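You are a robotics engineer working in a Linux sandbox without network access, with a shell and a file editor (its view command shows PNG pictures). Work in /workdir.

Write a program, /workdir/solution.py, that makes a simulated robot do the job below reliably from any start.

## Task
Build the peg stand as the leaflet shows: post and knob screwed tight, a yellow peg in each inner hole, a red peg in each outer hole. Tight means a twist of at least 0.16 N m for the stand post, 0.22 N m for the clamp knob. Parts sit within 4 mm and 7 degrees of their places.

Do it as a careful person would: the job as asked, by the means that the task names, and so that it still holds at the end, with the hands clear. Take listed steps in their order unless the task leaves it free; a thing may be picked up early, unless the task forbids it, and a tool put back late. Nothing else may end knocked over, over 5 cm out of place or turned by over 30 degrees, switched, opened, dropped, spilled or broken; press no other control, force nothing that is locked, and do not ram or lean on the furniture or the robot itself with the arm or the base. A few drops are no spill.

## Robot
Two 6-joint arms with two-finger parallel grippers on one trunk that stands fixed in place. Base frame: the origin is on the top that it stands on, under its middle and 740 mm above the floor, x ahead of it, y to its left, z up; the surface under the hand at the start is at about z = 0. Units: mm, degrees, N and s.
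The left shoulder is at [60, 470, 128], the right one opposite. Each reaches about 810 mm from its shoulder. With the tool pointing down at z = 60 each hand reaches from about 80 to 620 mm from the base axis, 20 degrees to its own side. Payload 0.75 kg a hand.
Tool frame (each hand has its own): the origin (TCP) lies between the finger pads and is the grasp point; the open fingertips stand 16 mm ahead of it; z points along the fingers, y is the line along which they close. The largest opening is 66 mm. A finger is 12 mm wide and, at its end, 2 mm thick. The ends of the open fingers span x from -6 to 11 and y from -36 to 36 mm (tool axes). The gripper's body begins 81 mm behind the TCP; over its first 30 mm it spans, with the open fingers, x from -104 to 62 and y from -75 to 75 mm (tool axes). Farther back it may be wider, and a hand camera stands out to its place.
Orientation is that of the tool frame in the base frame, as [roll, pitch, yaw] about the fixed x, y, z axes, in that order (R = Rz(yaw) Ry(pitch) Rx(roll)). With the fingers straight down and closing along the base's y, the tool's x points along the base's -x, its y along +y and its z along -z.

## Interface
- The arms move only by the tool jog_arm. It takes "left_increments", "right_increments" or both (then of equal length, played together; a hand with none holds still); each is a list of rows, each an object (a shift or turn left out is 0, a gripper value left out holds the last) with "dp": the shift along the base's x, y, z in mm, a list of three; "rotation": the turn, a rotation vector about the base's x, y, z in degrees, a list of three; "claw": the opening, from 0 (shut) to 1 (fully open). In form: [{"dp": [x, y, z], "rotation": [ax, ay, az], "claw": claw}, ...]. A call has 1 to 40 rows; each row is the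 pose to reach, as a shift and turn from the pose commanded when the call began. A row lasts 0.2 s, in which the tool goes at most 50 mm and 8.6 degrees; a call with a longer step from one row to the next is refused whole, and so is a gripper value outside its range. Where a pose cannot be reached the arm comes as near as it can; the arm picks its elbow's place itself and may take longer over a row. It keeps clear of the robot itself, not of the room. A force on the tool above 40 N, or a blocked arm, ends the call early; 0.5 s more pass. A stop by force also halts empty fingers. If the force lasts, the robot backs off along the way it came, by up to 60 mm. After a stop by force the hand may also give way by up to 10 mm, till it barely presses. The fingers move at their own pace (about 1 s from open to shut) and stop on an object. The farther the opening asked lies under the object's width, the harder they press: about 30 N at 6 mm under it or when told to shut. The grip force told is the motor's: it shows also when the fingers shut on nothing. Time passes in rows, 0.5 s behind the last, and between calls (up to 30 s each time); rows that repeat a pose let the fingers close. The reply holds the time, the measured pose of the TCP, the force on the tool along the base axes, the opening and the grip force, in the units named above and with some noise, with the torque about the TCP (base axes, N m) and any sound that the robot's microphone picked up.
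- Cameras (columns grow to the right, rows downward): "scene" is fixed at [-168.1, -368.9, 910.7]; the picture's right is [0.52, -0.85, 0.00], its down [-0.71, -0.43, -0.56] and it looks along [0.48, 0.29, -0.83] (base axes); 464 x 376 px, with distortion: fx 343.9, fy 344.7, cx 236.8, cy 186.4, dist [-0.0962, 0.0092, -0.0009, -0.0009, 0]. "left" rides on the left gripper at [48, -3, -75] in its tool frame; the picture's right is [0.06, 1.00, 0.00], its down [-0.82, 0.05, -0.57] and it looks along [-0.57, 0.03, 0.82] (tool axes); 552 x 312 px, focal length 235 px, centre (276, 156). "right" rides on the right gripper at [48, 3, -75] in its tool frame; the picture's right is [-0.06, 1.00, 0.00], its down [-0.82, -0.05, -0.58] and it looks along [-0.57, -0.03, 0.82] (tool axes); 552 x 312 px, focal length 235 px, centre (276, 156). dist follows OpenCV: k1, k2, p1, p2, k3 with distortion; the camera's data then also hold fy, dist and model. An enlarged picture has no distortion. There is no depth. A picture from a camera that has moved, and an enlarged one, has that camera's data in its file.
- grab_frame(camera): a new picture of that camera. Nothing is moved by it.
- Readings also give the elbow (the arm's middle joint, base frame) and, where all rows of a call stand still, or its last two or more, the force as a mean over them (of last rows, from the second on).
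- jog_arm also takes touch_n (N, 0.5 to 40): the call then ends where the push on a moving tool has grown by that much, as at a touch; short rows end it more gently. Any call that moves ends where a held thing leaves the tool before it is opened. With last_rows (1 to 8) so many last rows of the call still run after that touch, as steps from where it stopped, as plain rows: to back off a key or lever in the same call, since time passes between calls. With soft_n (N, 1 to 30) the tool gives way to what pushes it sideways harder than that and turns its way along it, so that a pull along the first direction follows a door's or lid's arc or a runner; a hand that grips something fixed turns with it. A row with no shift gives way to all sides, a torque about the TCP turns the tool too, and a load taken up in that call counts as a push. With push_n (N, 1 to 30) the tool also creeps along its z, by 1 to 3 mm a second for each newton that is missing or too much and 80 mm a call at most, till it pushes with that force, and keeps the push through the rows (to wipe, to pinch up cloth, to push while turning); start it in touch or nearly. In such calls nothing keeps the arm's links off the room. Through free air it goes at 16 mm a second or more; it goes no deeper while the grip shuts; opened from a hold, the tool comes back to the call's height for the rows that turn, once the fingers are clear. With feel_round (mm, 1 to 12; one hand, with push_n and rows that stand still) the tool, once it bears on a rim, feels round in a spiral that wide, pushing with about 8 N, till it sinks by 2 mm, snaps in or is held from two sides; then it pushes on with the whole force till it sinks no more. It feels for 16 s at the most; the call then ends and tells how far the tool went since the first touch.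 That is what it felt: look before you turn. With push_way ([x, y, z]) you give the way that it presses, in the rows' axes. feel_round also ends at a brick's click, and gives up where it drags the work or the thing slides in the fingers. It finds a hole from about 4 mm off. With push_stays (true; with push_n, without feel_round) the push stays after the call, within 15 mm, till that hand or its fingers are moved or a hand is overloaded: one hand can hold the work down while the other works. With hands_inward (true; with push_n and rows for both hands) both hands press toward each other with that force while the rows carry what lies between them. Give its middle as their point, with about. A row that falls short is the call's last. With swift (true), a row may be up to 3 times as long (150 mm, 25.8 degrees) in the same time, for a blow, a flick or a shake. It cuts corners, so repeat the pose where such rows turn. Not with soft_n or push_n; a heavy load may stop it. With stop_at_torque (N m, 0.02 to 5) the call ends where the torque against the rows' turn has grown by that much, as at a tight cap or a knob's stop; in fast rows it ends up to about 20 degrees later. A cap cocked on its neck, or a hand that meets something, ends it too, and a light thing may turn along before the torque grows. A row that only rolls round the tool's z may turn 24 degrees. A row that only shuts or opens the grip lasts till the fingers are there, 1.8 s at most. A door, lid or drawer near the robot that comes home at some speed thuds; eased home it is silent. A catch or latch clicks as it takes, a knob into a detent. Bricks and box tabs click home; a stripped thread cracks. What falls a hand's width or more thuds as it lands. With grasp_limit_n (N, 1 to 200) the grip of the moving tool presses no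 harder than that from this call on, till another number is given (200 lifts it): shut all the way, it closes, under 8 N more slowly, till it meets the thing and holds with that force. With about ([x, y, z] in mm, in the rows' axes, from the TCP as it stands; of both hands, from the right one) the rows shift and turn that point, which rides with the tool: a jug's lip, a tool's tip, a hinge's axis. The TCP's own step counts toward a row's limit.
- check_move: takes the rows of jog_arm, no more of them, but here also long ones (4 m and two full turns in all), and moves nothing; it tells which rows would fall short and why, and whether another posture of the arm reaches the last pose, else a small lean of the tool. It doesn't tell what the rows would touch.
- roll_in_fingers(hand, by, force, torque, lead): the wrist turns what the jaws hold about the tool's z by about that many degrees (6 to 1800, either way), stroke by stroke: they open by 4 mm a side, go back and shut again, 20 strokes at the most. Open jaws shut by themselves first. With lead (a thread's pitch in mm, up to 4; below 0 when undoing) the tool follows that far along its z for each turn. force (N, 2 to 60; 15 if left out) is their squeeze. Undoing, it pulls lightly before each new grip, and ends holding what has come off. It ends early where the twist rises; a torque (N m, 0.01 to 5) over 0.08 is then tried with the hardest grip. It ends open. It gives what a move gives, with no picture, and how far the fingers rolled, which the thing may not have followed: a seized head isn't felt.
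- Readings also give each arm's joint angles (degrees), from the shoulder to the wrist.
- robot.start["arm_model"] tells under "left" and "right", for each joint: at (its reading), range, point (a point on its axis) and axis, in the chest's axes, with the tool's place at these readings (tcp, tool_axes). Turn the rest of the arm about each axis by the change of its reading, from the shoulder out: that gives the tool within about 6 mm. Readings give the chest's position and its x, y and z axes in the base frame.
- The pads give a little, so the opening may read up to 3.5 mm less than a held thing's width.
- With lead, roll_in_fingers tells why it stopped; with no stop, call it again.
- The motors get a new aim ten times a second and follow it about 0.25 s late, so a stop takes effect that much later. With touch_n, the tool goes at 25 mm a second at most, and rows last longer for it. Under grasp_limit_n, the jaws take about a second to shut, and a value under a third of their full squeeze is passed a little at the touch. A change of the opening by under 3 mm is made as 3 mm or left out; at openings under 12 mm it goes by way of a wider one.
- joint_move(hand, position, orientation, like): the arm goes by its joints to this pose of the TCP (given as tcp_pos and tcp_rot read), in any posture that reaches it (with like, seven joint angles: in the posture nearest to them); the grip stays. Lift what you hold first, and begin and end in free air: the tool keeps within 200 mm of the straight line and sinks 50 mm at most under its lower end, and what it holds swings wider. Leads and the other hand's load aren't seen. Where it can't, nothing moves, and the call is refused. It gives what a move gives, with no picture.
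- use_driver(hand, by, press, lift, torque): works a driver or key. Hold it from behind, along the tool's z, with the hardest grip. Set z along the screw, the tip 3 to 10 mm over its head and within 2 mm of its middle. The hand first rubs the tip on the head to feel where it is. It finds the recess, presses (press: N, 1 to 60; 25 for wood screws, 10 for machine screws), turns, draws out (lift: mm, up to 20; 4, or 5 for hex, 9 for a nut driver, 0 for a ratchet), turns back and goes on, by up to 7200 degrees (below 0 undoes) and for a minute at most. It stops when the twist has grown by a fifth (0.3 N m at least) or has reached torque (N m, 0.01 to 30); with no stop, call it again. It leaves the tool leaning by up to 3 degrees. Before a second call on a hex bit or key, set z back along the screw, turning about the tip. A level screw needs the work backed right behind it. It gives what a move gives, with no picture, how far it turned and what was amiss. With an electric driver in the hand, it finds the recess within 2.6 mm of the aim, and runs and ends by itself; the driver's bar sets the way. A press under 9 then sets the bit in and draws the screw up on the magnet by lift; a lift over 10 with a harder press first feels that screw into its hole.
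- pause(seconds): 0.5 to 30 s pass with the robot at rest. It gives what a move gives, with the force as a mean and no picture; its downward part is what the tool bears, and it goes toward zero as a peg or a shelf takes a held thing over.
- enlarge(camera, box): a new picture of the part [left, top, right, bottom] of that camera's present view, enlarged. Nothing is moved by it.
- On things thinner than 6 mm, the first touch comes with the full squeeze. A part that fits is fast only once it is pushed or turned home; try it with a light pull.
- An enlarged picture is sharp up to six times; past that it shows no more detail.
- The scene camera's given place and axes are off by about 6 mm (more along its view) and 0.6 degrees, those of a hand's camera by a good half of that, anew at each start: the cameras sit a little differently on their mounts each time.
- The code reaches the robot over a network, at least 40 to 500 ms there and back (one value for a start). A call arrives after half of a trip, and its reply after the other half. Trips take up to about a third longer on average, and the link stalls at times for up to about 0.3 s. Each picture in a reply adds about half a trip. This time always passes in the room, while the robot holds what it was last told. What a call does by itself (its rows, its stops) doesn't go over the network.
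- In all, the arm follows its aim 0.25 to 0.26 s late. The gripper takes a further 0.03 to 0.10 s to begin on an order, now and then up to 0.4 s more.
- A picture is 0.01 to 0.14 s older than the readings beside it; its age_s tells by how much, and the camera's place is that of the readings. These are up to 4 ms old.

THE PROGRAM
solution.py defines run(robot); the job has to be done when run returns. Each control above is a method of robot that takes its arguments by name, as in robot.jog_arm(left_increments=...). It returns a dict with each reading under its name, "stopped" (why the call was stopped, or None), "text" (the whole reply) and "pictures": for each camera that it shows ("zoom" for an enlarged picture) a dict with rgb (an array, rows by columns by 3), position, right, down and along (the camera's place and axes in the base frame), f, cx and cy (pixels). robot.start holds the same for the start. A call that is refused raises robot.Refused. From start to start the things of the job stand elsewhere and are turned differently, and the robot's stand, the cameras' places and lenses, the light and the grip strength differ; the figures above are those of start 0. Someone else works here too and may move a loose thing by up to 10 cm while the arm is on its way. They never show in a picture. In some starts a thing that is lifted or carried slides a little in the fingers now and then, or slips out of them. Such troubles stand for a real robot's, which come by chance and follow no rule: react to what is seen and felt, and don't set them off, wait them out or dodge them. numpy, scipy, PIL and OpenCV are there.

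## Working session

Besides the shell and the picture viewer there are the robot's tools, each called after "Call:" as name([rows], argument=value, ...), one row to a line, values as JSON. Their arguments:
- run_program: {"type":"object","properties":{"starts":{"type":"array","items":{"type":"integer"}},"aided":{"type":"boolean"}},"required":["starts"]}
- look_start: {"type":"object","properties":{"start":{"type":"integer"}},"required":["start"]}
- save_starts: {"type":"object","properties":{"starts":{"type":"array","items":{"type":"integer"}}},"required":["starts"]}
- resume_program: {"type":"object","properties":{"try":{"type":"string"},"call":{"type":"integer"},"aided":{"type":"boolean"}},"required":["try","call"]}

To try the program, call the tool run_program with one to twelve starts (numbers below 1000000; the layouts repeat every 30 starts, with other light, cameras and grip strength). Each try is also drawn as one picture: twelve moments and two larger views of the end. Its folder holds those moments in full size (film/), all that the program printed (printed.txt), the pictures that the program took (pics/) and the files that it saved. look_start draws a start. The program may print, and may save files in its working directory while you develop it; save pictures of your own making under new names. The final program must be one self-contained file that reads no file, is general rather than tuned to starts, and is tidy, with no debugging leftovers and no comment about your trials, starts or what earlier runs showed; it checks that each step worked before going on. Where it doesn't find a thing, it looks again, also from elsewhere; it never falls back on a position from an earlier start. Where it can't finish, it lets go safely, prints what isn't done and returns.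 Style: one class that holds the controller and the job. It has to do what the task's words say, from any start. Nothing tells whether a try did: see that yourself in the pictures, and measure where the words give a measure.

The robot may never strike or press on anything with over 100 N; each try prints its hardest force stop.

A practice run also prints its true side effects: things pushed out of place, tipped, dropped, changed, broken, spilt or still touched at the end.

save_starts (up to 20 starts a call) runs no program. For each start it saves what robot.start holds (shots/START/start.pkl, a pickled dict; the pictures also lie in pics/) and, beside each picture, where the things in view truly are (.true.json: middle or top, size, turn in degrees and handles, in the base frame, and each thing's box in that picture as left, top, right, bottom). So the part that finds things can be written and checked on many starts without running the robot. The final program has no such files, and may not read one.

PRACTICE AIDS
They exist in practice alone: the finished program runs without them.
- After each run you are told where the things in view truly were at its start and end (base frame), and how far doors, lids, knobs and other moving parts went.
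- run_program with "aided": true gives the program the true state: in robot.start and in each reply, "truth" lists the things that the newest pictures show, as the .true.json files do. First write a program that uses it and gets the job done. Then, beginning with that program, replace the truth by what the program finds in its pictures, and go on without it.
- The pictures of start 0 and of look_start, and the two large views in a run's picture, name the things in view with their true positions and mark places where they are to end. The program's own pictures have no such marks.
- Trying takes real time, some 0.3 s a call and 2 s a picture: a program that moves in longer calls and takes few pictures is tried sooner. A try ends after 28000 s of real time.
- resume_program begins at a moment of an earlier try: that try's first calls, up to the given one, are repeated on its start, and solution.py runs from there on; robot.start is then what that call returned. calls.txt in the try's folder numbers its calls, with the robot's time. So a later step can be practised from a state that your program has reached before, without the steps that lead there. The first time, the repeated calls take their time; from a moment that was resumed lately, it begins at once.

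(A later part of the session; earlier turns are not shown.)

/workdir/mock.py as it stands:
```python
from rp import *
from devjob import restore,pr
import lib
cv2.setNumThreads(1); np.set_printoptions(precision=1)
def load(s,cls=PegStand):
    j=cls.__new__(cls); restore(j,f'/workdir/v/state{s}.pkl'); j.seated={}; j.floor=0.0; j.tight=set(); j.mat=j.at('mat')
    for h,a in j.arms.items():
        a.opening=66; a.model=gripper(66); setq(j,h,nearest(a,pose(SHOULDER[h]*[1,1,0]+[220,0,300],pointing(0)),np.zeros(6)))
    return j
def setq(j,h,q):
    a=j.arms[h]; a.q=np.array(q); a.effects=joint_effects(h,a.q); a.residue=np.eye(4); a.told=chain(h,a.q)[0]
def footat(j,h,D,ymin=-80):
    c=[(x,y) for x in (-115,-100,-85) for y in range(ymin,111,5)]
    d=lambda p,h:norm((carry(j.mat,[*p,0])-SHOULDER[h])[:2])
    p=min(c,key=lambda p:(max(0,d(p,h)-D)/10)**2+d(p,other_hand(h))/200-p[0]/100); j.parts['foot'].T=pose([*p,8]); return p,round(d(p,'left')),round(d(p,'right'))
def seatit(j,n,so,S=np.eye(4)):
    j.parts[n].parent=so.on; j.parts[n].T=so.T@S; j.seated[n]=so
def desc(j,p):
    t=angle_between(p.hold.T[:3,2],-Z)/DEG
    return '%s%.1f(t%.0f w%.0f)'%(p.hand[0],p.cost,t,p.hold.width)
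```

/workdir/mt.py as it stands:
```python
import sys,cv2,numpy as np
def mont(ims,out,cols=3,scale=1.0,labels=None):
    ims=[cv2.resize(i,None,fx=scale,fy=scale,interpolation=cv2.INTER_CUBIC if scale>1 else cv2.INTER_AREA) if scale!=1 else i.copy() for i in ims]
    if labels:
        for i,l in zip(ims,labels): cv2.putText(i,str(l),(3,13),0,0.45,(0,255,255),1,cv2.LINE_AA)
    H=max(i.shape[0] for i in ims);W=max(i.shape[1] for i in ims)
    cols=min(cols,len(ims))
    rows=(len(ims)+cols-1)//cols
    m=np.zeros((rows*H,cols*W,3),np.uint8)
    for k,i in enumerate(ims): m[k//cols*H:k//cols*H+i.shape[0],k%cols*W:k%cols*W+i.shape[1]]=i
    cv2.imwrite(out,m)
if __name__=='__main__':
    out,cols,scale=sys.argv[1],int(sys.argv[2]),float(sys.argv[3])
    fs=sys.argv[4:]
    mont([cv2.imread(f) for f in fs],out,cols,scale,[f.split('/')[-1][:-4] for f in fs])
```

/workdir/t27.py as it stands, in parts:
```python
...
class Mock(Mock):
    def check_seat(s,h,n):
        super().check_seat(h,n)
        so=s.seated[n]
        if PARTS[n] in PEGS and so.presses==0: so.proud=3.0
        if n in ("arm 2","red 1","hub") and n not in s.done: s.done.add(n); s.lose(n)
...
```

```bash
cd /workdir; sed -i 's/def check_seat(s,h,n):/def check_seat(s,h,n,**k):/; s/super().check_seat(h,n)/super().check_seat(h,n,**k)/' t27.py; OMP_NUM_THREADS=1 python t27.py 19; for f in $(grep -l "left the tool" runs/*/log.txt); do grep -B400 "left the tool" $f | grep -E "PICK|left the tool|true" | grep -B2 "left the tool" | cut -c1-90 | sed "s|^|$(dirname $f | cut -c6-) |"; done | grep -v "^.* --$" | tail -30
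```

```text
19 slide Pr0.0(t90) >0.1 screw Hl0.7(t20 w58) >0.3 !!the hub is not where it was@insert inplace Al0.9(t170 w27) Ar0.0(t50 w27) >0.0 Al1.3(t10 w27) >0.7 Al0.4(t10 w27) >0.4 Al0.9(t20 w27) >0.0 !!the arm 2 is not where it was@insert inplace Kr0.0(t40 w32) >0.0 screw slide . press . press . press . press . !!the red 1 is not where it was@insert inplace press . press . press . press | sim 1567 pics 210 cpu 33
036_start71 [487 884s]   <jog_arm> stopped in row 4 (left hand): the held thing left the tool; the com
036_start72 [246 519s]      arm 4 true [311. -82. 205.] tilt 61 yaw 153 err [ 26.2 -19.2  -5.3] dtilt 
036_start72 [248 522s]      arm 4 true [316. -79. 205.] tilt 61 yaw 153 err [ 26.4 -19.2  -5.6] dtilt 
036_start72 [260 552s]   <jog_arm> stopped in row 5 (left hand): the held thing left the tool; the com
036_start76 [103 214s]      post true [287. 105. 159.] tilt 0 yaw -36 err [ 3.8 -3.5  1. ] dtilt 0.3
036_start76 [111 234s]      post true [287. 105. 158.] tilt 0 yaw 25 err [ 3.9 -3.5  1.1] dtilt 0.3
036_start76 [114 246s]   <jog_arm> stopped in row 25 (left hand): the held thing left the tool; the co
036_start82 [496 910s]      knob true [299. 109. 280.] tilt 0 yaw -33 err [ 0.8 -2.3 -0.5] dtilt 1.0
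036_start82 [504 929s]      knob true [299. 109. 279.] tilt 0 yaw 29 err [ 0.7 -2.3 -0.5] dtilt 1.0
036_start82 [514 952s]   <jog_arm> stopped in row 2 (left hand): the held thing left the tool; the com
036_start82 [522 964s]      knob true [299. 119. 278.] tilt 0 yaw -167 err [  0.7 -12.3  -0.3] dtilt 1
036_start82 [527 974s]   <jog_arm> stopped in row 7 (left hand): the held thing left the tool; the com
038_start60 [225 480s]      arm 3 true [376. 237.  27.] tilt 0 yaw -97 err [-8.9 -6.3  0.7] dtilt 0.9
038_start60 [229 487s]      arm 3 true [375. 236.  86.] tilt 0 yaw -98 err [-8.3 -6.3  1.6] dtilt 0.3
038_start60 [230 490s]   <jog_arm> stopped in row 7 (left hand): the held thing left the tool; the com
038_start76 [111 223s]      post true [289. 105. 159.] tilt 0 yaw -42 err [ 2.9 -2.3  0.9] dtilt 0.2
038_start76 [119 242s]      post true [289. 105. 158.] tilt 0 yaw 20 err [ 3.  -2.5  0.9] dtilt 0.2
038_start76 [124 257s]   <jog_arm> stopped in row 25 (left hand): the held thing left the tool; the co
038_start77 [131 225s]      post true [263. 104. 159.] tilt 0 yaw -39 err [1.7 2.5 0.8] dtilt 0.4
038_start77 [137 242s]      post true [263. 104. 158.] tilt 0 yaw 21 err [1.7 2.4 0.8] dtilt 0.3
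038_start77 [140 253s]   <jog_arm> stopped in row 24 (left hand): the held thing left the tool; the co
040_start69 [292 534s]      arm 4 true [260. 337.  10.] tilt 5 yaw -23 err [ 2.9  1.9 -0. ] dtilt -0.6
040_start69 [294 536s]      arm 4 true [260. 337.  10.] tilt 5 yaw -23 err [2.6 2.  0.2] dtilt -0.5
040_start69 [297 543s]   <jog_arm> stopped in row 8 (left hand): the held thing left the tool; the com
040_start69 [314 572s]      arm 1 true [476. 323.  22.] tilt 5 yaw -111 err [ 9.3 -5.8 63.9] dtilt -3.
040_start69 [315 572s]      arm 1 true [476. 321.  22.] tilt 6 yaw -112 err [ 9.3 -3.9 63.9] dtilt -4.
040_start69 [316 574s]   <jog_arm> stopped in row 1 (left hand): the held thing left the tool; the com
041_start107 [296 537s]      arm 4 true [305. 397.  25.] tilt 2 yaw -97 err [ 4.4 -0.9  0.2] dtilt 0.3
041_start107 [298 540s]      arm 4 true [305. 397.  25.] tilt 2 yaw -97 err [ 4.3 -1.   0.1] dtilt 0.3
041_start107 [301 545s]   <jog_arm> stopped in row 6 (left hand): the held thing left the tool; the com
```

```bash
cd /workdir && ls && cat mk && cat lib.py | head -40 && wc -l src/*
```

```text
__pycache__
an1.py
an2.py
an3.py
cl.py
dev.py
devjob.py
e1.py
e2.py
e3.py
e4.py
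e5.py
ed.py
exp1.py
fing.py
geom.py
id1.py
id2.py
ident.pkl
ident.py
ident2.py
ident3.py
lay.py
lay2.py
lg
lib.py
mk
mock.py
mont.py
mt.py
obs2.pkl
ortho.py
pics
rawv.py
replay.py
rp.py
runs
shapefit.py
shots
sm
solution.py
src
src_bak1
src_bak2
src_bak3
src_bak4
src_bak5
src_bak6
start0
t1.py
t10.py
t11.py
t12.py
t13.py
t14.py
t15.py
t16.py
t17.py
t18.py
t19.py
t2.py
t20.py
t21.py
t22.py
t23.py
t24.py
t25.py
t26.py
t27.py
t28.py
t29.py
t3.py
t30.py
t31.py
t32.py
t33.py
t34.py
t35.py
t4.py
t5.py
t6.py
t7.py
t8.py
t9.py
v
whole.py
#!/bin/bash
# mk [state] [fails] [stop_at]
cat > /workdir/solution.py <<E
import sys; sys.path.insert(0,'/workdir')
import devjob, lib
def run(robot):
    lib.STOP_FAILS=${2:-4}; lib.STOP_AT=${3:-None}
    devjob.go(robot, state=$( [ -n "$1" ] && echo "'/workdir/runs/$1.pkl'" || echo None))
E
import glob,pickle,json,sys,os,time
_src=''.join(open(_f).read() for _f in sorted(glob.glob('/workdir/src/[a-z]_*.py')))
try:
    if open('/workdir/whole.py').read()!=_src: raise OSError
except OSError: open('/workdir/whole.py','w').write(_src)
exec(compile(_src,'/workdir/whole.py','exec'))
from mt import mont
def draw(view,edges,im=None,col=None,k=1):
    if im is None: im=cv2.resize(np.clip(view.rgb,0,255).astype(np.uint8)[...,::-1],None,fx=k,fy=k,interpolation=cv2.INTER_CUBIC).copy()
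    if edges is None: return im
    tr=getattr(edges,'trust',np.ones(len(edges.pixels)))
    for p,t in zip(edges.pixels,tr):
        c=col or ((255,0,255) if t>0.5 else (0,0,255))
        cv2.circle(im,tuple((((p+0.5)*k-0.5)*8).round().astype(int)),6,c,-1,cv2.LINE_AA,3)
    return im
   127 src/a_geo.py
   191 src/b_shape.py
   145 src/c_vision.py
   153 src/d_kin.py
   187 src/e_world.py
   177 src/f_find.py
    95 src/f_grasp.py
   334 src/g_job.py
    87 src/h_job.py
   163 src/i_plan.py
   302 src/j_hand.py
   329 src/k_stand.py
  2290 total
```

```bash
cd /workdir && cat src/a_geo.py src/b_shape.py src/c_vision.py
```

```text
import collections
import contextlib
import functools
import itertools
import math
from types import SimpleNamespace as Record

import cv2
import numpy as np
from numpy.linalg import inv as inverse
from scipy import ndimage
from scipy.optimize import linear_sum_assignment, linprog
from scipy.spatial import ConvexHull, cKDTree
from scipy.spatial.transform import Rotation

X, Y, Z = EYE = np.eye(3)
DEG = math.pi / 180


# ---------------------------------------------------------------- rigid motions (mm, radians)

def unit(v):
    v = np.asarray(v, float)
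    return v / (np.linalg.norm(v, axis=-1, keepdims=True) + 1e-12)


def norm(v):
    return float(np.linalg.norm(v))


def turn(vector):
    return cv2.Rodrigues(np.asarray(vector, float))[0]


def turn_vector(R):
    return Rotation.from_matrix(R[:3, :3]).as_rotvec()


def hinge(axis, angle):
    """Turns about one axis, for any array of angles."""
    K, angle = cross_matrix(axis), np.asarray(angle, float)[..., None, None]
    return EYE + np.sin(angle) * K + (1 - np.cos(angle)) * (K @ K)


def pose(p=(0, 0, 0), R=EYE):
    T = np.zeros((np.shape(p)[:-1] or R.shape[:-2]) + (4, 4))
    T[..., :3, :3], T[..., :3, 3], T[..., 3, 3] = R, p, 1
    return T


def spin(axis, angle, through=(0, 0, 0)):
    R = hinge(axis, angle)
    return pose(through - R @ through, R)


def carry(T, points):
    return np.asarray(points, float) @ T[:3, :3].T + T[:3, 3]


def shifted(T, by):
    return pose(T[..., :3, 3] + by, T[..., :3, :3])


def nudge(delta):
    return pose(delta[:3], turn(delta[3:]))


def cross_matrix(v):
    return np.array([[0, -v[2], v[1]], [v[2], 0, -v[0]], [-v[1], v[0], 0]])


def adjoint(T):
    A = np.zeros((6, 6))
    A[:3, :3] = A[3:, 3:] = T[:3, :3]
    A[:3, 3:] = cross_matrix(T[:3, 3]) @ T[:3, :3]
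    return A


def angle_between(a, b):
    return math.acos(np.clip(unit(a) @ unit(b), -1, 1))


def shortest_turn(a, b):
    axis = np.cross(a, b)
    if norm(axis) < 1e-9:
        axis = np.cross(a, X if abs(unit(a)[0]) < 0.9 else Y)
    return turn(unit(axis) * angle_between(a, b))


def bearing(v):
    return math.atan2(v[1], v[0])


def wrap(angle, period=2 * math.pi):
    return (angle + period / 2) % period - period / 2


def spread(mm, degrees):
    """Standard deviations of a pose: three shifts, then three turns."""
    return np.r_[np.broadcast_to(mm, 3), np.broadcast_to(degrees, 3) * DEG].astype(float)


def between(A, B, share):
    return pose(A[:3, 3] + share * (B[:3, 3] - A[:3, 3]), turn(share * turn_vector(B @ inverse(A))) @ A[:3, :3])


def gap_between(A, B):
    """How far two poses are apart: distance and angle."""
    return norm(B[:3, 3] - A[:3, 3]), norm(turn_vector(B @ inverse(A)))


def distance_to_way(point, start, end):
    """How far, as seen from above, points lie from straight ways."""
    point, way = (point - start)[..., :2], (end - start)[..., :2]
    share = ((point * way).sum(-1) / ((way ** 2).sum(-1) + 1e-6)).clip(0, 1)
    return np.linalg.norm(point - share[..., None] * way, axis=-1)


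def cheapest(cost, most):
    """The indices of the lowest finite costs, in order."""
    order = np.argsort(cost, axis=None)[:most]
    return zip(*np.unravel_index(order[np.isfinite(cost.flat[order])], cost.shape))


def pointing(azimuth, tilt=0.0, roll=0.0):
    """A tool's axes: fingers down, then swung up by tilt toward the azimuth, and rolled about themselves."""
    return hinge(Z, azimuth) @ hinge(Y, math.pi - tilt) @ hinge(Z, roll)


# ---------------------------------------------------------------- solid models

def block(x0, x1, y0, y1, z0, z1):
    return np.array(list(itertools.product((x0, x1), (y0, y1), (z0, z1))), float)


def ring(radius, z, count, centre=(0, 0)):
    a = np.arange(count) * 2 * math.pi / count
    return np.c_[centre[0] + radius * np.cos(a), centre[1] + radius * np.sin(a), np.full(count, float(z))]


def faces(corners):
    """The planes n.p + d <= 0 that bound the convex hull of these points."""
    planes = ConvexHull(corners).equations
    return planes[np.unique(planes.round(4), axis=0, return_index=True)[1]]


def stack_faces(solids):
    planes = [faces(s) for s in solids]
    most = max(map(len, planes))
    return np.array([np.vstack([p, np.repeat(p[:1], most - len(p), 0)]) for p in planes], np.float32)


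def clearance(planes, points):
    """How far each point lies outside the nearest solid (a lower bound; negative inside)."""
    points = np.asarray(points, np.float32)
    return (planes[..., :3] @ points.T + planes[..., 3:]).max(1).min(0)


def ray_entry(planes, eye, points, shrink=0.0):
    """Where the rays from eye (0) through points (1) first enter a solid; inf where they miss."""
    slope = planes[..., :3] @ np.asarray(points - eye, np.float32).T
    slope[slope == 0] = 1e-9
    t = -(planes[..., :3] @ np.asarray(eye, np.float32) + planes[..., 3] + np.float32(shrink))[..., None] / slope
    enter = np.where(slope < 0, t, -np.inf).max(1)
    leave = np.where(slope > 0, t, np.inf).min(1)
    return np.where((enter < leave) & (leave > 0), enter, np.inf).min(0)


def block_edges(blocks, pockets):
    """Points and directions along the real creases of a union of blocks less pockets."""
    solid = stack_faces(blocks)
    hollow = stack_faces(pockets) if pockets else None
    points, ways = [], []
    for corners in blocks + pockets:
        for i, j in itertools.combinations(range(8), 2):
            if i ^ j not in (1, 2, 4):
                continue
            a, b = corners[i], corners[j]
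            count = max(2, int(norm(b - a)))
            p = a + np.outer((np.arange(count) + 0.5) / count, b - a)
            u, v = (unit(corners[i ^ bit] - a) for bit in (1, 2, 4) if bit != i ^ j)
            filled = 0
            for su, sv in itertools.product((-0.05, 0.05), repeat=2):
                probe = p + su * u + sv * v
                inside = clearance(solid, probe) < 0
                filled = filled + (inside if hollow is None else inside & (clearance(hollow, probe) > 0))
            points.append(p[filled % 2 == 1])
            ways.append(np.tile(unit(b - a), (len(points[-1]), 1)))
    return points, ways


def skin(solids, step):
    """Points all over the surfaces of convex solids, about a step apart."""
    points = []
    for corners in solids:
        for triangle in corners[ConvexHull(corners).simplices]:
            count = 1 + int(np.linalg.norm(triangle - np.roll(triangle, 1, 0), axis=1).max() / (0.7 * step))
            weights = np.array([(i, j, count - i - j) for i in range(count + 1) for j in range(count + 1 - i)])
            points.append(weights @ triangle / count)
    points = np.vstack([*solids, *points])
    return points[np.unique((points / step).round(), axis=0, return_index=True)[1]]


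def body(solids):
    """A thing made of convex solids."""
    corners = np.vstack(solids)
    return Record(solids=solids, planes=stack_faces(solids), corners=corners,
                  middle=(corners.min(0) + corners.max(0)) / 2, radius=norm(np.ptp(corners, axis=0)) / 2)


def shape(tint, profile=(), blocks=(), pockets=(), circles=(), walls=(), slack=0.12):
    """A body with edges: blocks, a turned profile of (radius, z) about its z axis, marked circles, and plain walls."""
    blocks, pockets = list(blocks), list(pockets)
    drums = [(a, b) for a, b in zip(profile, profile[1:]) if b[1] > a[1]]
    points, ways = block_edges(blocks, pockets) if blocks else ([], [])
    for radius, z, *centre in [*profile, *circles]:
        centre = np.array(centre or (0, 0))
        points.append(ring(radius, z, max(12, int(6.3 * radius)), centre))
        ways.append(unit(np.cross(Z, points[-1] - [*centre, z])))
    model = body(blocks + [np.vstack([ring(*a, 20), ring(*b, 20)]) for a, b in drums] + list(walls))
    model.tint, model.drums, model.points, model.ways = np.float32(tint), drums, np.vstack(points), np.vstack(ways)
    model.slack = slack
    return model


GREEN, WHITE, RED, YELLOW = (-1, 1, 0), (0.2, 0.3, 0.5), (1, -1, 0), (0.5, 0.5, -1)
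WOOD, BLACK = (1, 0, -0.7), (-0.33,) * 3
QUARTERS = [spin(Z, k * math.pi / 2) for k in range(4)]
PEG_HEAD = [(6.3, 45), (8.15, 50), (8.15, 61.4), (12.5, 61.4), (12.5, 72.2), (9.2, 76)]
PEG_CLIP = [block(-4.5, 4.5, -6.5, 6.5, 8.5, 46), block(-4.5, 4.5, -6.5, 6.5, 0, 8.5) * ([[1, 0.54, 1], [1, 1, 1]] * 4)]
FOOT_RADIUS, DISH_RADIUS, STEEL_RADIUS = 85, 81, 4
RIM = np.array([ring(radius, z, 24) for radius in (DISH_RADIUS + 0.7, FOOT_RADIUS) for z in (12, 21.7)])
SHAPES = {
    "foot": shape(GREEN, [(FOOT_RADIUS, 0), (FOOT_RADIUS, 12), (24, 12), (12, 26), (3.6, 26), (3.6, 40)], slack=0.25,
                  circles=[(FOOT_RADIUS, 21.7), (DISH_RADIUS, 21.7), (DISH_RADIUS, 12)],
                  walls=[RIM[:, [i - 1, i]].reshape(-1, 3) for i in range(24)]),
    "post": shape(WHITE, [(11.2, 0), (11.2, 192), (16.3, 198), (16.3, 200), (3.05, 200), (3.05, 245.5), (2.2, 246.5)]),
    "hub": shape(GREEN, [(10.4, 21.6), (10.4, 34)], circles=[(4.4, 34), (4.4, 0)],
                 blocks=[carry(Q, block(-29, 29, -8.5, 8.5, 0, 22)) for Q in QUARTERS[:2]],
                 pockets=[carry(Q, block(11.8, 25.4, -5.4, 5.4, 4, 22)) for Q in QUARTERS]),
    "knob": shape(GREEN, [(24.2, 0.2), (24.2, 4.1), (15.9, 4.1), (15.9, 19.6)], circles=[(4.2, 19.6), (4.2, 0.2)]),
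    "arm": shape(WHITE, circles=[(8.9, z, x, 0) for z in (-0.3, -11.6) for x in (63, 115)],
                 blocks=[block(33, 133, -13.5, 13.5, -11.6, -0.3), block(0, 33, -7.4, 7.4, -11.6, -0.3),
                         block(0, 12.9, -5.1, 5.1, -29.6, -11.6)]),
    "red": shape(RED, PEG_HEAD, PEG_CLIP),
    "yellow": shape(YELLOW, PEG_HEAD, PEG_CLIP),
}
for _model in SHAPES.values():
    _model.skin = np.vstack([skin(_model.solids, max(5.0, _model.radius / 16)), _model.points[::5]])

PALM = [block(-36, 36, -75, 75, -135, -81), block(-104, -36, -28, 28, -135, -81), block(30, 62, -16, 16, -112, -66),
        block(-36, 36, -36, 36, -235, -135)]
FINGERTIP = np.array([2.0, 0.0, 16.0])
HAND_EXTREMES = np.array([(0, -75, -76, 1), (0, 75, -76, 1), (-104, 0, -76, 1), (62, 0, -61, 1), (2, 0, 16.5, 1)])
FOREARM_BODY, UPPER_ARM_BODY = body([block(-36, 36, -36, 36, -20, 300)]), body([block(-40, 50, -40, 40, -40, 330)])
FOREARM_BODY.skin = skin(FOREARM_BODY.solids, 15.0)
TRUNK = body([np.vstack([ring(45, 0, 12), ring(45, 500, 12, (-60, 0))]),
              *(np.vstack([ring(100, 0, 12, (60, y)), ring(90, 195, 12, (60, y))]) for y in (-470, 470))])
TRUNK.skin = skin(TRUNK.solids, 20.0)
MAT_TOP, CELL = 8.0, 30.0

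# The workplace in the frame of the mat: what is fixed on the mat, what stands round it, and the walls.
MAT_SIZE, WALLS = np.array([170.5, 380.5]), np.array([[-1, 0, 0, 410], [0, 1, 0, 648], [0, -1, 0, 690]])
MAT = shape((-1, 0.3, 0.3), blocks=[block(*np.outer(MAT_SIZE, (-1, 1)).flat, 0, MAT_TOP - 0.5)], slack=1.5)
RAILS = [shape(WOOD, blocks=[block(-150, 69.5, y - 5, y + 5, MAT_TOP, 29.5)], slack=1.0) for y in (202, 278.5)]
RACKS = [shape(WOOD, blocks=[block(x - 15, x + 15, -354, -172, MAT_TOP, 54)], slack=1.0) for x in (-57.7, -122.5)]
CHOCK = body([block(55, 65, -170, -160, MAT_TOP, 24)])
LEAFLET = body([np.array([(x, y, z) for x, z in ((185, 0), (245, 285), (400, 285), (400, 0)) for y in (-10, 420)], float)])
CLOTH = body([block(-140, 90, 440, 650, 0, 120)])
FURNITURE = np.vstack([*(skin(model.solids, 3) for model in (*RAILS, CHOCK)), *(skin(model.solids, 6) for model in RACKS),
                       skin(LEAFLET.solids + CLOTH.solids, 20), MAT.points[MAT.points[:, 2] > 7][::6]])


def taper(opening, side, sections):
    """A piece of one finger in the tool's frame, from its cross sections {z: (x range, y range past the opening)}."""
    return np.array([[sections[z][0][i], side * (opening / 2 + sections[z][1][j]), z]
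                     for i in (0, 1) for j in (0, 1) for z in sections])


@functools.lru_cache(maxsize=None)
def gripper(opening):
    """The models of a hand at this opening: its fingers' ends with their edges, the rest, and all of it."""
    tip, middle, root = ((-3.0, 7.0), (-0.1, 1.55)), ((-24, 19), (5.8, 28.5)), ((-28, 26), (3, 40))
    fingers = [taper(opening, side, {-44: middle, 16: tip}) for side in (1, -1)]
    tips = [shape(BLACK, blocks=[finger]) for finger in fingers]
    for model in tips:
        shown = model.points[:, 2] > -25
        model.points, model.ways = model.points[shown], model.ways[shown]
    roots = [taper(opening, side, {-81: root, -42: (middle[0], root[1])}) for side in (1, -1)]
    ends = [taper(opening, side, {-44: middle, 16: ((-4.0, 9.0), tip[1])}) for side in (1, -1)]
    return Record(tips=tips, ends=body(ends), bulk=body(roots + PALM), fingers=body(fingers + roots),
                  body=body(fingers + roots + PALM))


@functools.lru_cache(maxsize=None)
def gripper_skin(opening):
    return skin(gripper(opening).body.solids, 10.0)


def ground(points):
    """The height of the mat or the table under points in the mat's frame."""
    return MAT_TOP * (np.abs(points[..., :2]) < MAT_SIZE).all(-1)


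def cloud(points):
    """Points sorted into cells, so that the far ones can be passed over."""
    cells = np.floor(points / CELL).astype(int)
    _, first, cell = np.unique(cells @ [1, 1000, 1000000], return_index=True, return_inverse=True)
    return Record(points=points, cell=cell, centres=(cells[first] + 0.5) * CELL)


def gap_to(planes, T, obstacles, limit):
    """The clearance, up to a limit, between solids at T and a cloud."""
    back = inverse(T)
    near = clearance(planes, carry(back, obstacles.centres)) < limit + 0.87 * CELL
    if not near.any():
        return limit
    return min(limit, float(clearance(planes, carry(back, obstacles.points[near[obstacles.cell]])).min()))


# ---------------------------------------------------------------- pictures and edges

def make_view(picture):
    R = np.c_[picture["right"], picture["down"], picture["along"]].astype(float)
    u, _, vt = np.linalg.svd(R)
    rgb = cv2.GaussianBlur(np.asarray(picture["rgb"], np.float32), (0, 0), 0.8)
    return Record(rgb=rgb, f=float(picture["f"]), centre=np.array([picture["cx"], picture["cy"]]) - 0.5,
                  size=np.array(rgb.shape[1::-1]), told=pose(picture["position"], u @ vt))


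def project(view, points):
    """Pixels of points given in the camera's frame."""
    return points[..., :2] / np.maximum(points[..., 2:], 1e-3) * view.f + view.centre


def sight_lines(view, pixels):
    pixels = np.asarray(pixels, float)
    return np.concatenate([(pixels - view.centre) / view.f, np.ones(pixels.shape[:-1] + (1,))], -1)


def sample(image, pixels):
    flat = np.asarray(pixels, np.float32).reshape(len(pixels), -1, 2)
    values = cv2.remap(image, flat, None, cv2.INTER_LINEAR, borderMode=cv2.BORDER_REPLICATE)
    return values.reshape(pixels.shape[:-1] + image.shape[2:])


def contour_lines(model, eye):
    """Points and directions along the lines where the turned surfaces curve out of sight."""
    points, ways = [], []
    off_axis = math.hypot(eye[0], eye[1])
    for (r0, z0), (r1, z1) in model.drums:
        radius = r0 + (r1 - r0) * (eye[2] - z0) / (z1 - z0)
        if abs(radius) >= off_axis:
            continue
        for side in (-1, 1):
            a = bearing(eye) + side * math.acos(radius / off_axis)
            p0, p1 = (np.array([r * math.cos(a), r * math.sin(a), z]) for r, z in ((r0, z0), (r1, z1)))
            count = max(1, int(norm(p1 - p0)))
            points.append(p0 + np.outer((np.arange(count) + 0.5) / count, p1 - p0))
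            ways.append(np.tile(unit(p1 - p0), (count, 1)))
    return points, ways


def visible_edges(view, model, T, screens=(), most=260):
    """The edge points of a model at T (in the camera's frame) that no (planes, pose) of screens hides."""
    eye = inverse(T)[:3, 3]
    points, ways = contour_lines(model, eye)
    points, ways = np.vstack([model.points, *points]), np.vstack([model.ways, *ways])
    seen = carry(T, points)
    pixels = project(view, seen)
    along = project(view, seen + 0.1 * ways @ T[:3, :3].T) - pixels
    stretch = np.linalg.norm(along, axis=1) * 10
    keep = (seen[:, 2] > 15) & (pixels > 3).all(1) & (pixels < view.size - 4).all(1)
    keep &= stretch > 0.15 * view.f / np.maximum(seen[:, 2], 1)
    length = np.cumsum(np.where(keep, stretch, 0))
    keep &= np.diff(length // max(2.5, length[-1] / (2 * most)), prepend=0) > 0
    index = np.flatnonzero(keep)
    if len(index):
        index = index[ray_entry(model.planes, eye, points[index], 0.25) > 1]
    normals = unit(along[index][:, ::-1] * [1, -1])
    whole = len(index)
    for planes, S in screens:
        if len(index):
            to_screen = inverse(S)
            free = ray_entry(planes, to_screen[:3, 3], carry(to_screen, seen[index]), -0.6) > 1 - 2.0 / seen[index, 2]
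            index, normals = index[free], normals[free]
    if len(index) < 6:
        return None
    scale = view.f / seen[index, 2]
    aside = normals * np.maximum(1.5, 0.6 * scale)[:, None]
    covered = [np.isfinite(ray_entry(model.planes, eye, carry(inverse(T), sight_lines(view, pixels[index] + s * aside))))
               for s in (-1, 1)]
    normals[covered[1] & ~covered[0]] *= -1
    return Record(points=points[index], pixels=pixels[index], normals=normals, outer=covered[0] != covered[1],
                  scale=scale, share=len(index) / whole, slack=model.slack,
                  tint=np.outer(np.hypot(*points[index, :2].T) > STEEL_RADIUS, model.tint))


def edge_strength(edges, step, level):
    """How much a colour step across each edge point looks like the part's edge (0 to 1)."""
    change = step / (level + 25)
    grey = change.mean(-1, keepdims=True)
    size = np.sqrt(grey[..., 0] ** 2 + 2 * ((change - grey) ** 2).sum(-1))
    wrong_way = edges.outer[:, None] & (np.einsum("nkc,nc->nk", change, edges.tint) > 0.15 * size)
    return size, size ** 2 / (size ** 2 + 0.05 ** 2) * np.where(wrong_way, 0.25, 1.0)


def trace_edges(view, edges, reach, slide=(0, 0)):
    """Looks across each edge point for up to three colour steps within reach (pixels)."""
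    offsets = np.arange(-reach - 3, reach + 4)
    tangents = edges.normals[:, ::-1] * [1, -1]
    base = edges.pixels + slide
    grid = (base[:, None, None] + offsets[:, None, None] * edges.normals[:, None, None]
            + np.array([-1.5, 0, 1.5])[:, None] * tangents[:, None, None])
    line = sample(view.rgb, grid).mean(2)
    step = line[:, 2:] - line[:, :-2]
    size, strength = edge_strength(edges, step, ndimage.uniform_filter1d(line, 7, axis=1)[:, 1:-1])
    raw = np.linalg.norm(step, axis=-1)
    left, mid, right = raw[:, :-2], raw[:, 1:-1], raw[:, 2:]
    place = offsets[2:-2] + np.clip(0.5 * (left - right) / np.minimum(left - 2 * mid + right, -1e-6), -0.6, 0.6)
    strength = np.where((mid >= left) & (mid > right), strength[:, 1:-1], 0)
    best = np.argsort(-strength * (1 + size[:, 1:-1]) / (1 + (place / reach) ** 2), axis=1)[:, :3]
    edges.found = (base * edges.normals).sum(1)[:, None] + np.take_along_axis(place, best, 1)
    edges.weight = np.take_along_axis(strength, best, 1)


def best_slide(view, edge_sets, covariance):
    """The shift in the picture, within its likely range, at which the edges fit best."""
    reach = np.clip(3 * np.sqrt(np.diag(covariance)), 3, 70)
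    stride = max(1.0, reach.max() / 20)
    shifts = np.stack(np.meshgrid(*(np.arange(-r, r + 0.1, stride) for r in reach)), -1).reshape(-1, 2)
    soft = cv2.GaussianBlur(view.rgb, (0, 0), 0.6 * stride + 0.4)
    score, count = 0, 0
    for edges in edge_sets:
        every = slice(None, None, 1 + len(edges.pixels) * len(edge_sets) // 160)
        few = Record(outer=edges.outer[every], tint=edges.tint[every])
        grid = edges.pixels[every, None] + shifts
        aside = edges.normals[every, None] * (0.7 * stride + 0.8)
        beyond, within = sample(soft, grid + aside), sample(soft, grid - aside)
        size = edge_strength(few, beyond - within, (beyond + within) / 2)
        gain = size[1] * size[0] / (size[0] + 0.12) * np.where(few.outer, 1.0, 0.6)[:, None]
        score, count = score + gain.sum(0), count + len(gain)
    distance = np.einsum("ni,ij,nj->n", shifts, np.linalg.inv(covariance + np.eye(2)), shifts)
    return shifts[np.argmax(score / count * np.exp(-distance / 60))]


def edge_equations(view, edges, T, blur):
    """Normal equations for a small motion of the part in the camera's frame, and the share of edges that fit.

    The outline may look a little wider or narrower all round than it is."""
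    seen = carry(T, edges.points)
    miss = edges.found - (project(view, seen) * edges.normals).sum(1)[:, None]
    width = np.hypot(blur, 0.2 * edges.scale)
    odds = edges.weight * np.exp(-0.5 * (miss / width[:, None]) ** 2)
    trust = odds.sum(1) / (odds.sum(1) + 0.12)
    miss = (odds * miss).sum(1) / (odds.sum(1) + 1e-9)
    push = np.c_[edges.normals, -(edges.normals * seen[:, :2]).sum(1) / seen[:, 2]] * (view.f / seen[:, 2:])
    rows = np.c_[push, np.cross(seen, push), miss, edges.outer]
    weight = trust * min(0.5, 16 / len(miss)) / ((0.5 * blur) ** 2 + (edges.slack * edges.scale) ** 2)
    edges.trust, edges.miss = trust, miss
    sums = (rows.T * weight) @ rows
    sums -= np.outer(sums[7], sums[7]) / (sums[7, 7] + (0.35 + 0.06 * edges.scale.mean()) ** -2)
    return sums[:6, :6], sums[:6, 6], float(trust.mean())
```

```bash
cd /workdir && cat devjob.py; cat sm
```

```text
"""development wrapper: logging and checkpoints"""
from lib import *
import traceback
np.set_printoptions(linewidth=200,suppress=True,precision=1)
KIND={'weighted foot':'foot','arm hub':'hub','clamp knob':'knob','red hanging peg':'red','yellow hanging peg':'yellow','peg arm':'arm','stand post':'post'}
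class Tap:
    def __init__(s,robot,n=0): s.r=robot; s.n=n; s.start=robot.start; s.Refused=robot.Refused; s.t=0; s.truth=robot.start.get('truth'); s.last=None; pickle.dump(robot.start,open('start.pkl','wb')) if not hasattr(robot,'replay') else 0
    def __getattr__(s,name):
        if name.startswith('__'): raise AttributeError(name)
        def f(**k):
            s.n+=1
            try: r=getattr(s.r,name)(**k)
            except s.Refused as e: note('REFUSED',name,e,np.array(k.get('like',[])),np.array(k.get('position',[]))); s.n-=1; raise
            s.t=r.get('time_s',s.t); s.truth=r.get('truth',s.truth); s.last=r
            if name!='enlarge':
                with open('calls.pkl','ab') as fh: pickle.dump((s.n,name,k,{a:b for a,b in r.items() if a not in('text','pictures','truth')}),fh)
            extra=[l for l in r['text'].split('\n') if not l.startswith(('hardest press','stops so far','left_','right_','time_s','chest','left joints','right joints')) and name!='enlarge']
            if extra or r.get('stopped'): note('  <%s>'%name,r.get('stopped'),' | '.join(extra)[:300])
            return r
        return f
CUR=[None]; LOG=[]
def note(*a):
    if not LOG: LOG.append(open('log.txt','a'))
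    t=CUR[0]; print('[%d %.0fs]'%(t.n,t.t) if t else '',*[round(x,2) if isinstance(x,float) else x for x in a],file=LOG[0],flush=True)
import lib; lib.note=note
def pr(T): return '%s %s'%(T[:3,3],Rotation.from_matrix(T[:3,:3]).as_euler('xyz',degrees=True))
def restore(s,f):
    s.side=None; s.inspected=False; s.snags=[]; s.meant={}
    s.__dict__.update(pickle.load(open(f,'rb'))); s.__dict__.setdefault('table',s.mat)
    for n,p in s.world.nodes.items():
        if n in PARTS: p.model=SHAPES[PARTS[n]]
class Dev(PegStand):
    def __init__(s,robot,state=None):
        tap=CUR[0]=Tap(robot)
        if state:
            restore(s,state); tap.n=s.n; s.robot=tap; getattr(lib,'upgrade',lambda s:0)(s); hasattr(robot,'replay') or s.read(robot.start)
        else: super().__init__(tap)
    def save(s,tag):
        s.n=s.robot.n; d={k:v for k,v in s.__dict__.items() if k!='robot' and not callable(v)}
        pickle.dump(d,open(f'ck_{tag}.pkl','wb')); note('checkpoint',tag,'call',s.n)
    def match(s,view,*a,**k):
        r=super().match(view,*a,**k); im=draw(view,None)
        os.makedirs('o',exist_ok=True)
        with open('sights.pkl','ab') as fh: pickle.dump((s.robot.n,{x.name:(s.at(x.name,view.camera),x.quality) for x in view.sights}),fh)
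        for x in view.sights: draw(view,x.edges,im)
        cv2.imwrite('o/%04d.jpg'%s.robot.n,im,[1,85])
        note('  see',view.camera[0],'f%d'%view.f,'chi %.0f'%view.surprise,' '.join('%s:%.0f'%(x.name.replace(' fingers','F').replace(' ','').replace('yellow','y').replace('red','r'),100*x.quality) for x in view.sights if x.edges.share>0.2 and x.name!='mat'),'mat',[int(100*x.quality) for x in view.sights if x.name=='mat' and len(x.edges.points)>25])
        return r
    def terr(s,n):
        """estimate less truth"""
        if n not in s.parts: return ''
        c=carry(s.at(n),s.parts[n].model.middle); tr=[t for t in s.robot.truth or [] if KIND.get(t['name'])==PARTS[n]]
        if not tr: return '%s at %s'%(n,c)
        t=min(tr,key=lambda t:norm(t['centre']-c))
        return '%s true %s tilt %s yaw %.0f err %s dtilt %.1f'%(n,np.array(t['centre']),t['tilt'],t['yaw'],c-t['centre'],angle_between(s.at(n)[:3,2],Z)/DEG-t['tilt'])
    def est(s,n):
        T=s.at(n); return '%s mid %s z %s yaw %.1f'%(n,carry(T,s.parts[n].model.middle),T[:3,2]/DEG,bearing(T[:3,0])/DEG)
    def err(s,h,T):
        A=s.at(h); return '%s %s'%(A[:3,3]-T[:3,3],turn_vector(A@inverse(T))/DEG)
    def F(s,h): return 'F %s M %s'%(s.arms[h].force,(s.arms[h].torque*100))
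    def lead(s,h,path,push=None,**k):
        a=s.arms[h]; before=(a.q.copy(),a.lag.copy(),a.touching,a.drag.copy()); r=super().lead(h,path,push,**k)
        with open('leads.pkl','ab') as fh: pickle.dump((s.robot.n,h,before,np.array(path),push,a.q.copy(),bool(r['stopped']),a.held),fh)
        return r
    def glide(s,h,goal,*a,**k):
        d=goal[:3,3]-s.at(h)[:3,3]; r=super().glide(h,goal,*a,**k); note('   glide',h[0],d,'err',s.err(h,goal),'F',s.arms[h].force,'push' if 'push' in k else ''); return r
    def roll(s,h,*a,**k):
        r=super().roll(h,*a,**k); note('   roll',h[0],'%.0f'%(s.arms[h].q[5]/DEG),'twist %.2f'%s.twist(h),'F',s.arms[h].force,'open',s.arms[h].opening); return r
    def set_jaws(s,h,o,*a):
        r=super().set_jaws(h,o,*a); note('   jaws',h[0],o,'->',s.arms[h].opening,r[h+'_gripper_force']); return r
    def travel(s,h,g):
        n=s.robot.n; t=time.process_time(); super().travel(h,g); note('   travel',h[0],traceback.extract_stack()[-2].name,g/DEG,'calls',s.robot.n-n,'miss %.1f'%sweep(g-s.arms[h].q),'cpu %.1f'%(time.process_time()-t))
    def look(s,h,n,*a):
        r=super().look(h,n,*a); note('    ',s.terr(n)); return r
    def see_stand(s,h,p,*a):
        r=super().see_stand(h,p,*a); n=s.arms[other_hand(h)].held or list(s.seated)[-1]; note('    ',s.terr(n))
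        so=getattr(s,'socket',None)
        if so and so.on in s.parts and n in s.parts:
            T=inverse(so.T)@s.at(n,so.on); tip=SEATS[PARTS[n]].tip
            note('    ',s.terr(so.on),'| tip',carry(T,tip)-tip,'lean',T[:2,2]/DEG,'sd',np.sqrt(np.diag(doubt(s.world,n,so.on,tip))[:3]))
        return r
    def pick(s,n,st):
        note('PICK',n,st.hand,'cost %.1f'%st.cost,'w',st.hold.width,'T',st.hold.T[:3,3],'tilt %.0f'%(st.hold.tilt/DEG)); super().pick(n,st); note('  picked, slip',s.err(st.hand,s.at(n)@st.hold.T))
    def insert(s,st,so):
        s.socket=so; note('INSERT',s.arms[st.hand].held,st.hand,so.on,so.index,'cost %.1f'%st.cost); super().insert(st,so)
    def put_down(s,st): note('PUT DOWN',st.hand,pr(inverse(s.mat)@st.frame)); super().put_down(st)
    def next_step(s):
        s.steps=getattr(s,'steps',0)+1; s.save('%02d'%s.steps); st=super().next_step()
        if st and not hasattr(st,'func'): st=functools.partial(lambda _,f=st:f(),0); st.func.__name__=st.func.__defaults__[0].__name__
        tr={KIND.get(t['name']):t for t in s.robot.truth or []}; note('  yaws',*['%s %s'%(k,tr[k]['yaw']) for k in ('foot','post','hub','knob') if k in tr])
        if st: note('STEP',st.func.__name__,st.args)
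        if getattr(s,'fails',0)>=getattr(lib,'STOP_FAILS',99) or (st and getattr(lib,'STOP_AT',None) in [(st.func.__name__,st.args[0])]): raise Stop
        return st
    def recover(s):
        e=sys.exc_info()[1]; s.fails=getattr(s,'fails',0)+1
        note('TROUBLE',e,[f.name for f in traceback.extract_tb(e.__traceback__)][1:]); super().recover()
class Stop(BaseException): pass
def go(robot,state=None):
    j=Dev(robot,state)
    if state: j.survey=lambda:0; j.fails=0
    try: j.work()
    except Stop: print('stopped')
    except Exception: note('CRASH',traceback.format_exc()); print('CRASH',traceback.format_exc()[-400:])
#!/bin/bash
# one-line summary of each try of a run
for d in /workdir/runs/$1_*; do echo "== $(basename $d): $(grep -E 'STEP|TROUBLE|CRASH|PUT DOWN' $d/log.txt | sed -E "s/^\[([0-9]+) [0-9]+s\] /\1:/; s/STEP //; s/fit_part \('(.)[a-z]*',\)/\U\1/; s/slide_stand.*/slide/; s/screw .*/screw/; s/PUT DOWN.*/down/; s/seek \('([a-z0-9 ]*).*/seek \1/; s/TROUBLE (.*) \[.*'([a-z_]*)'\]/!!\1@\2/" | tr '\n' ' ')"; done
```

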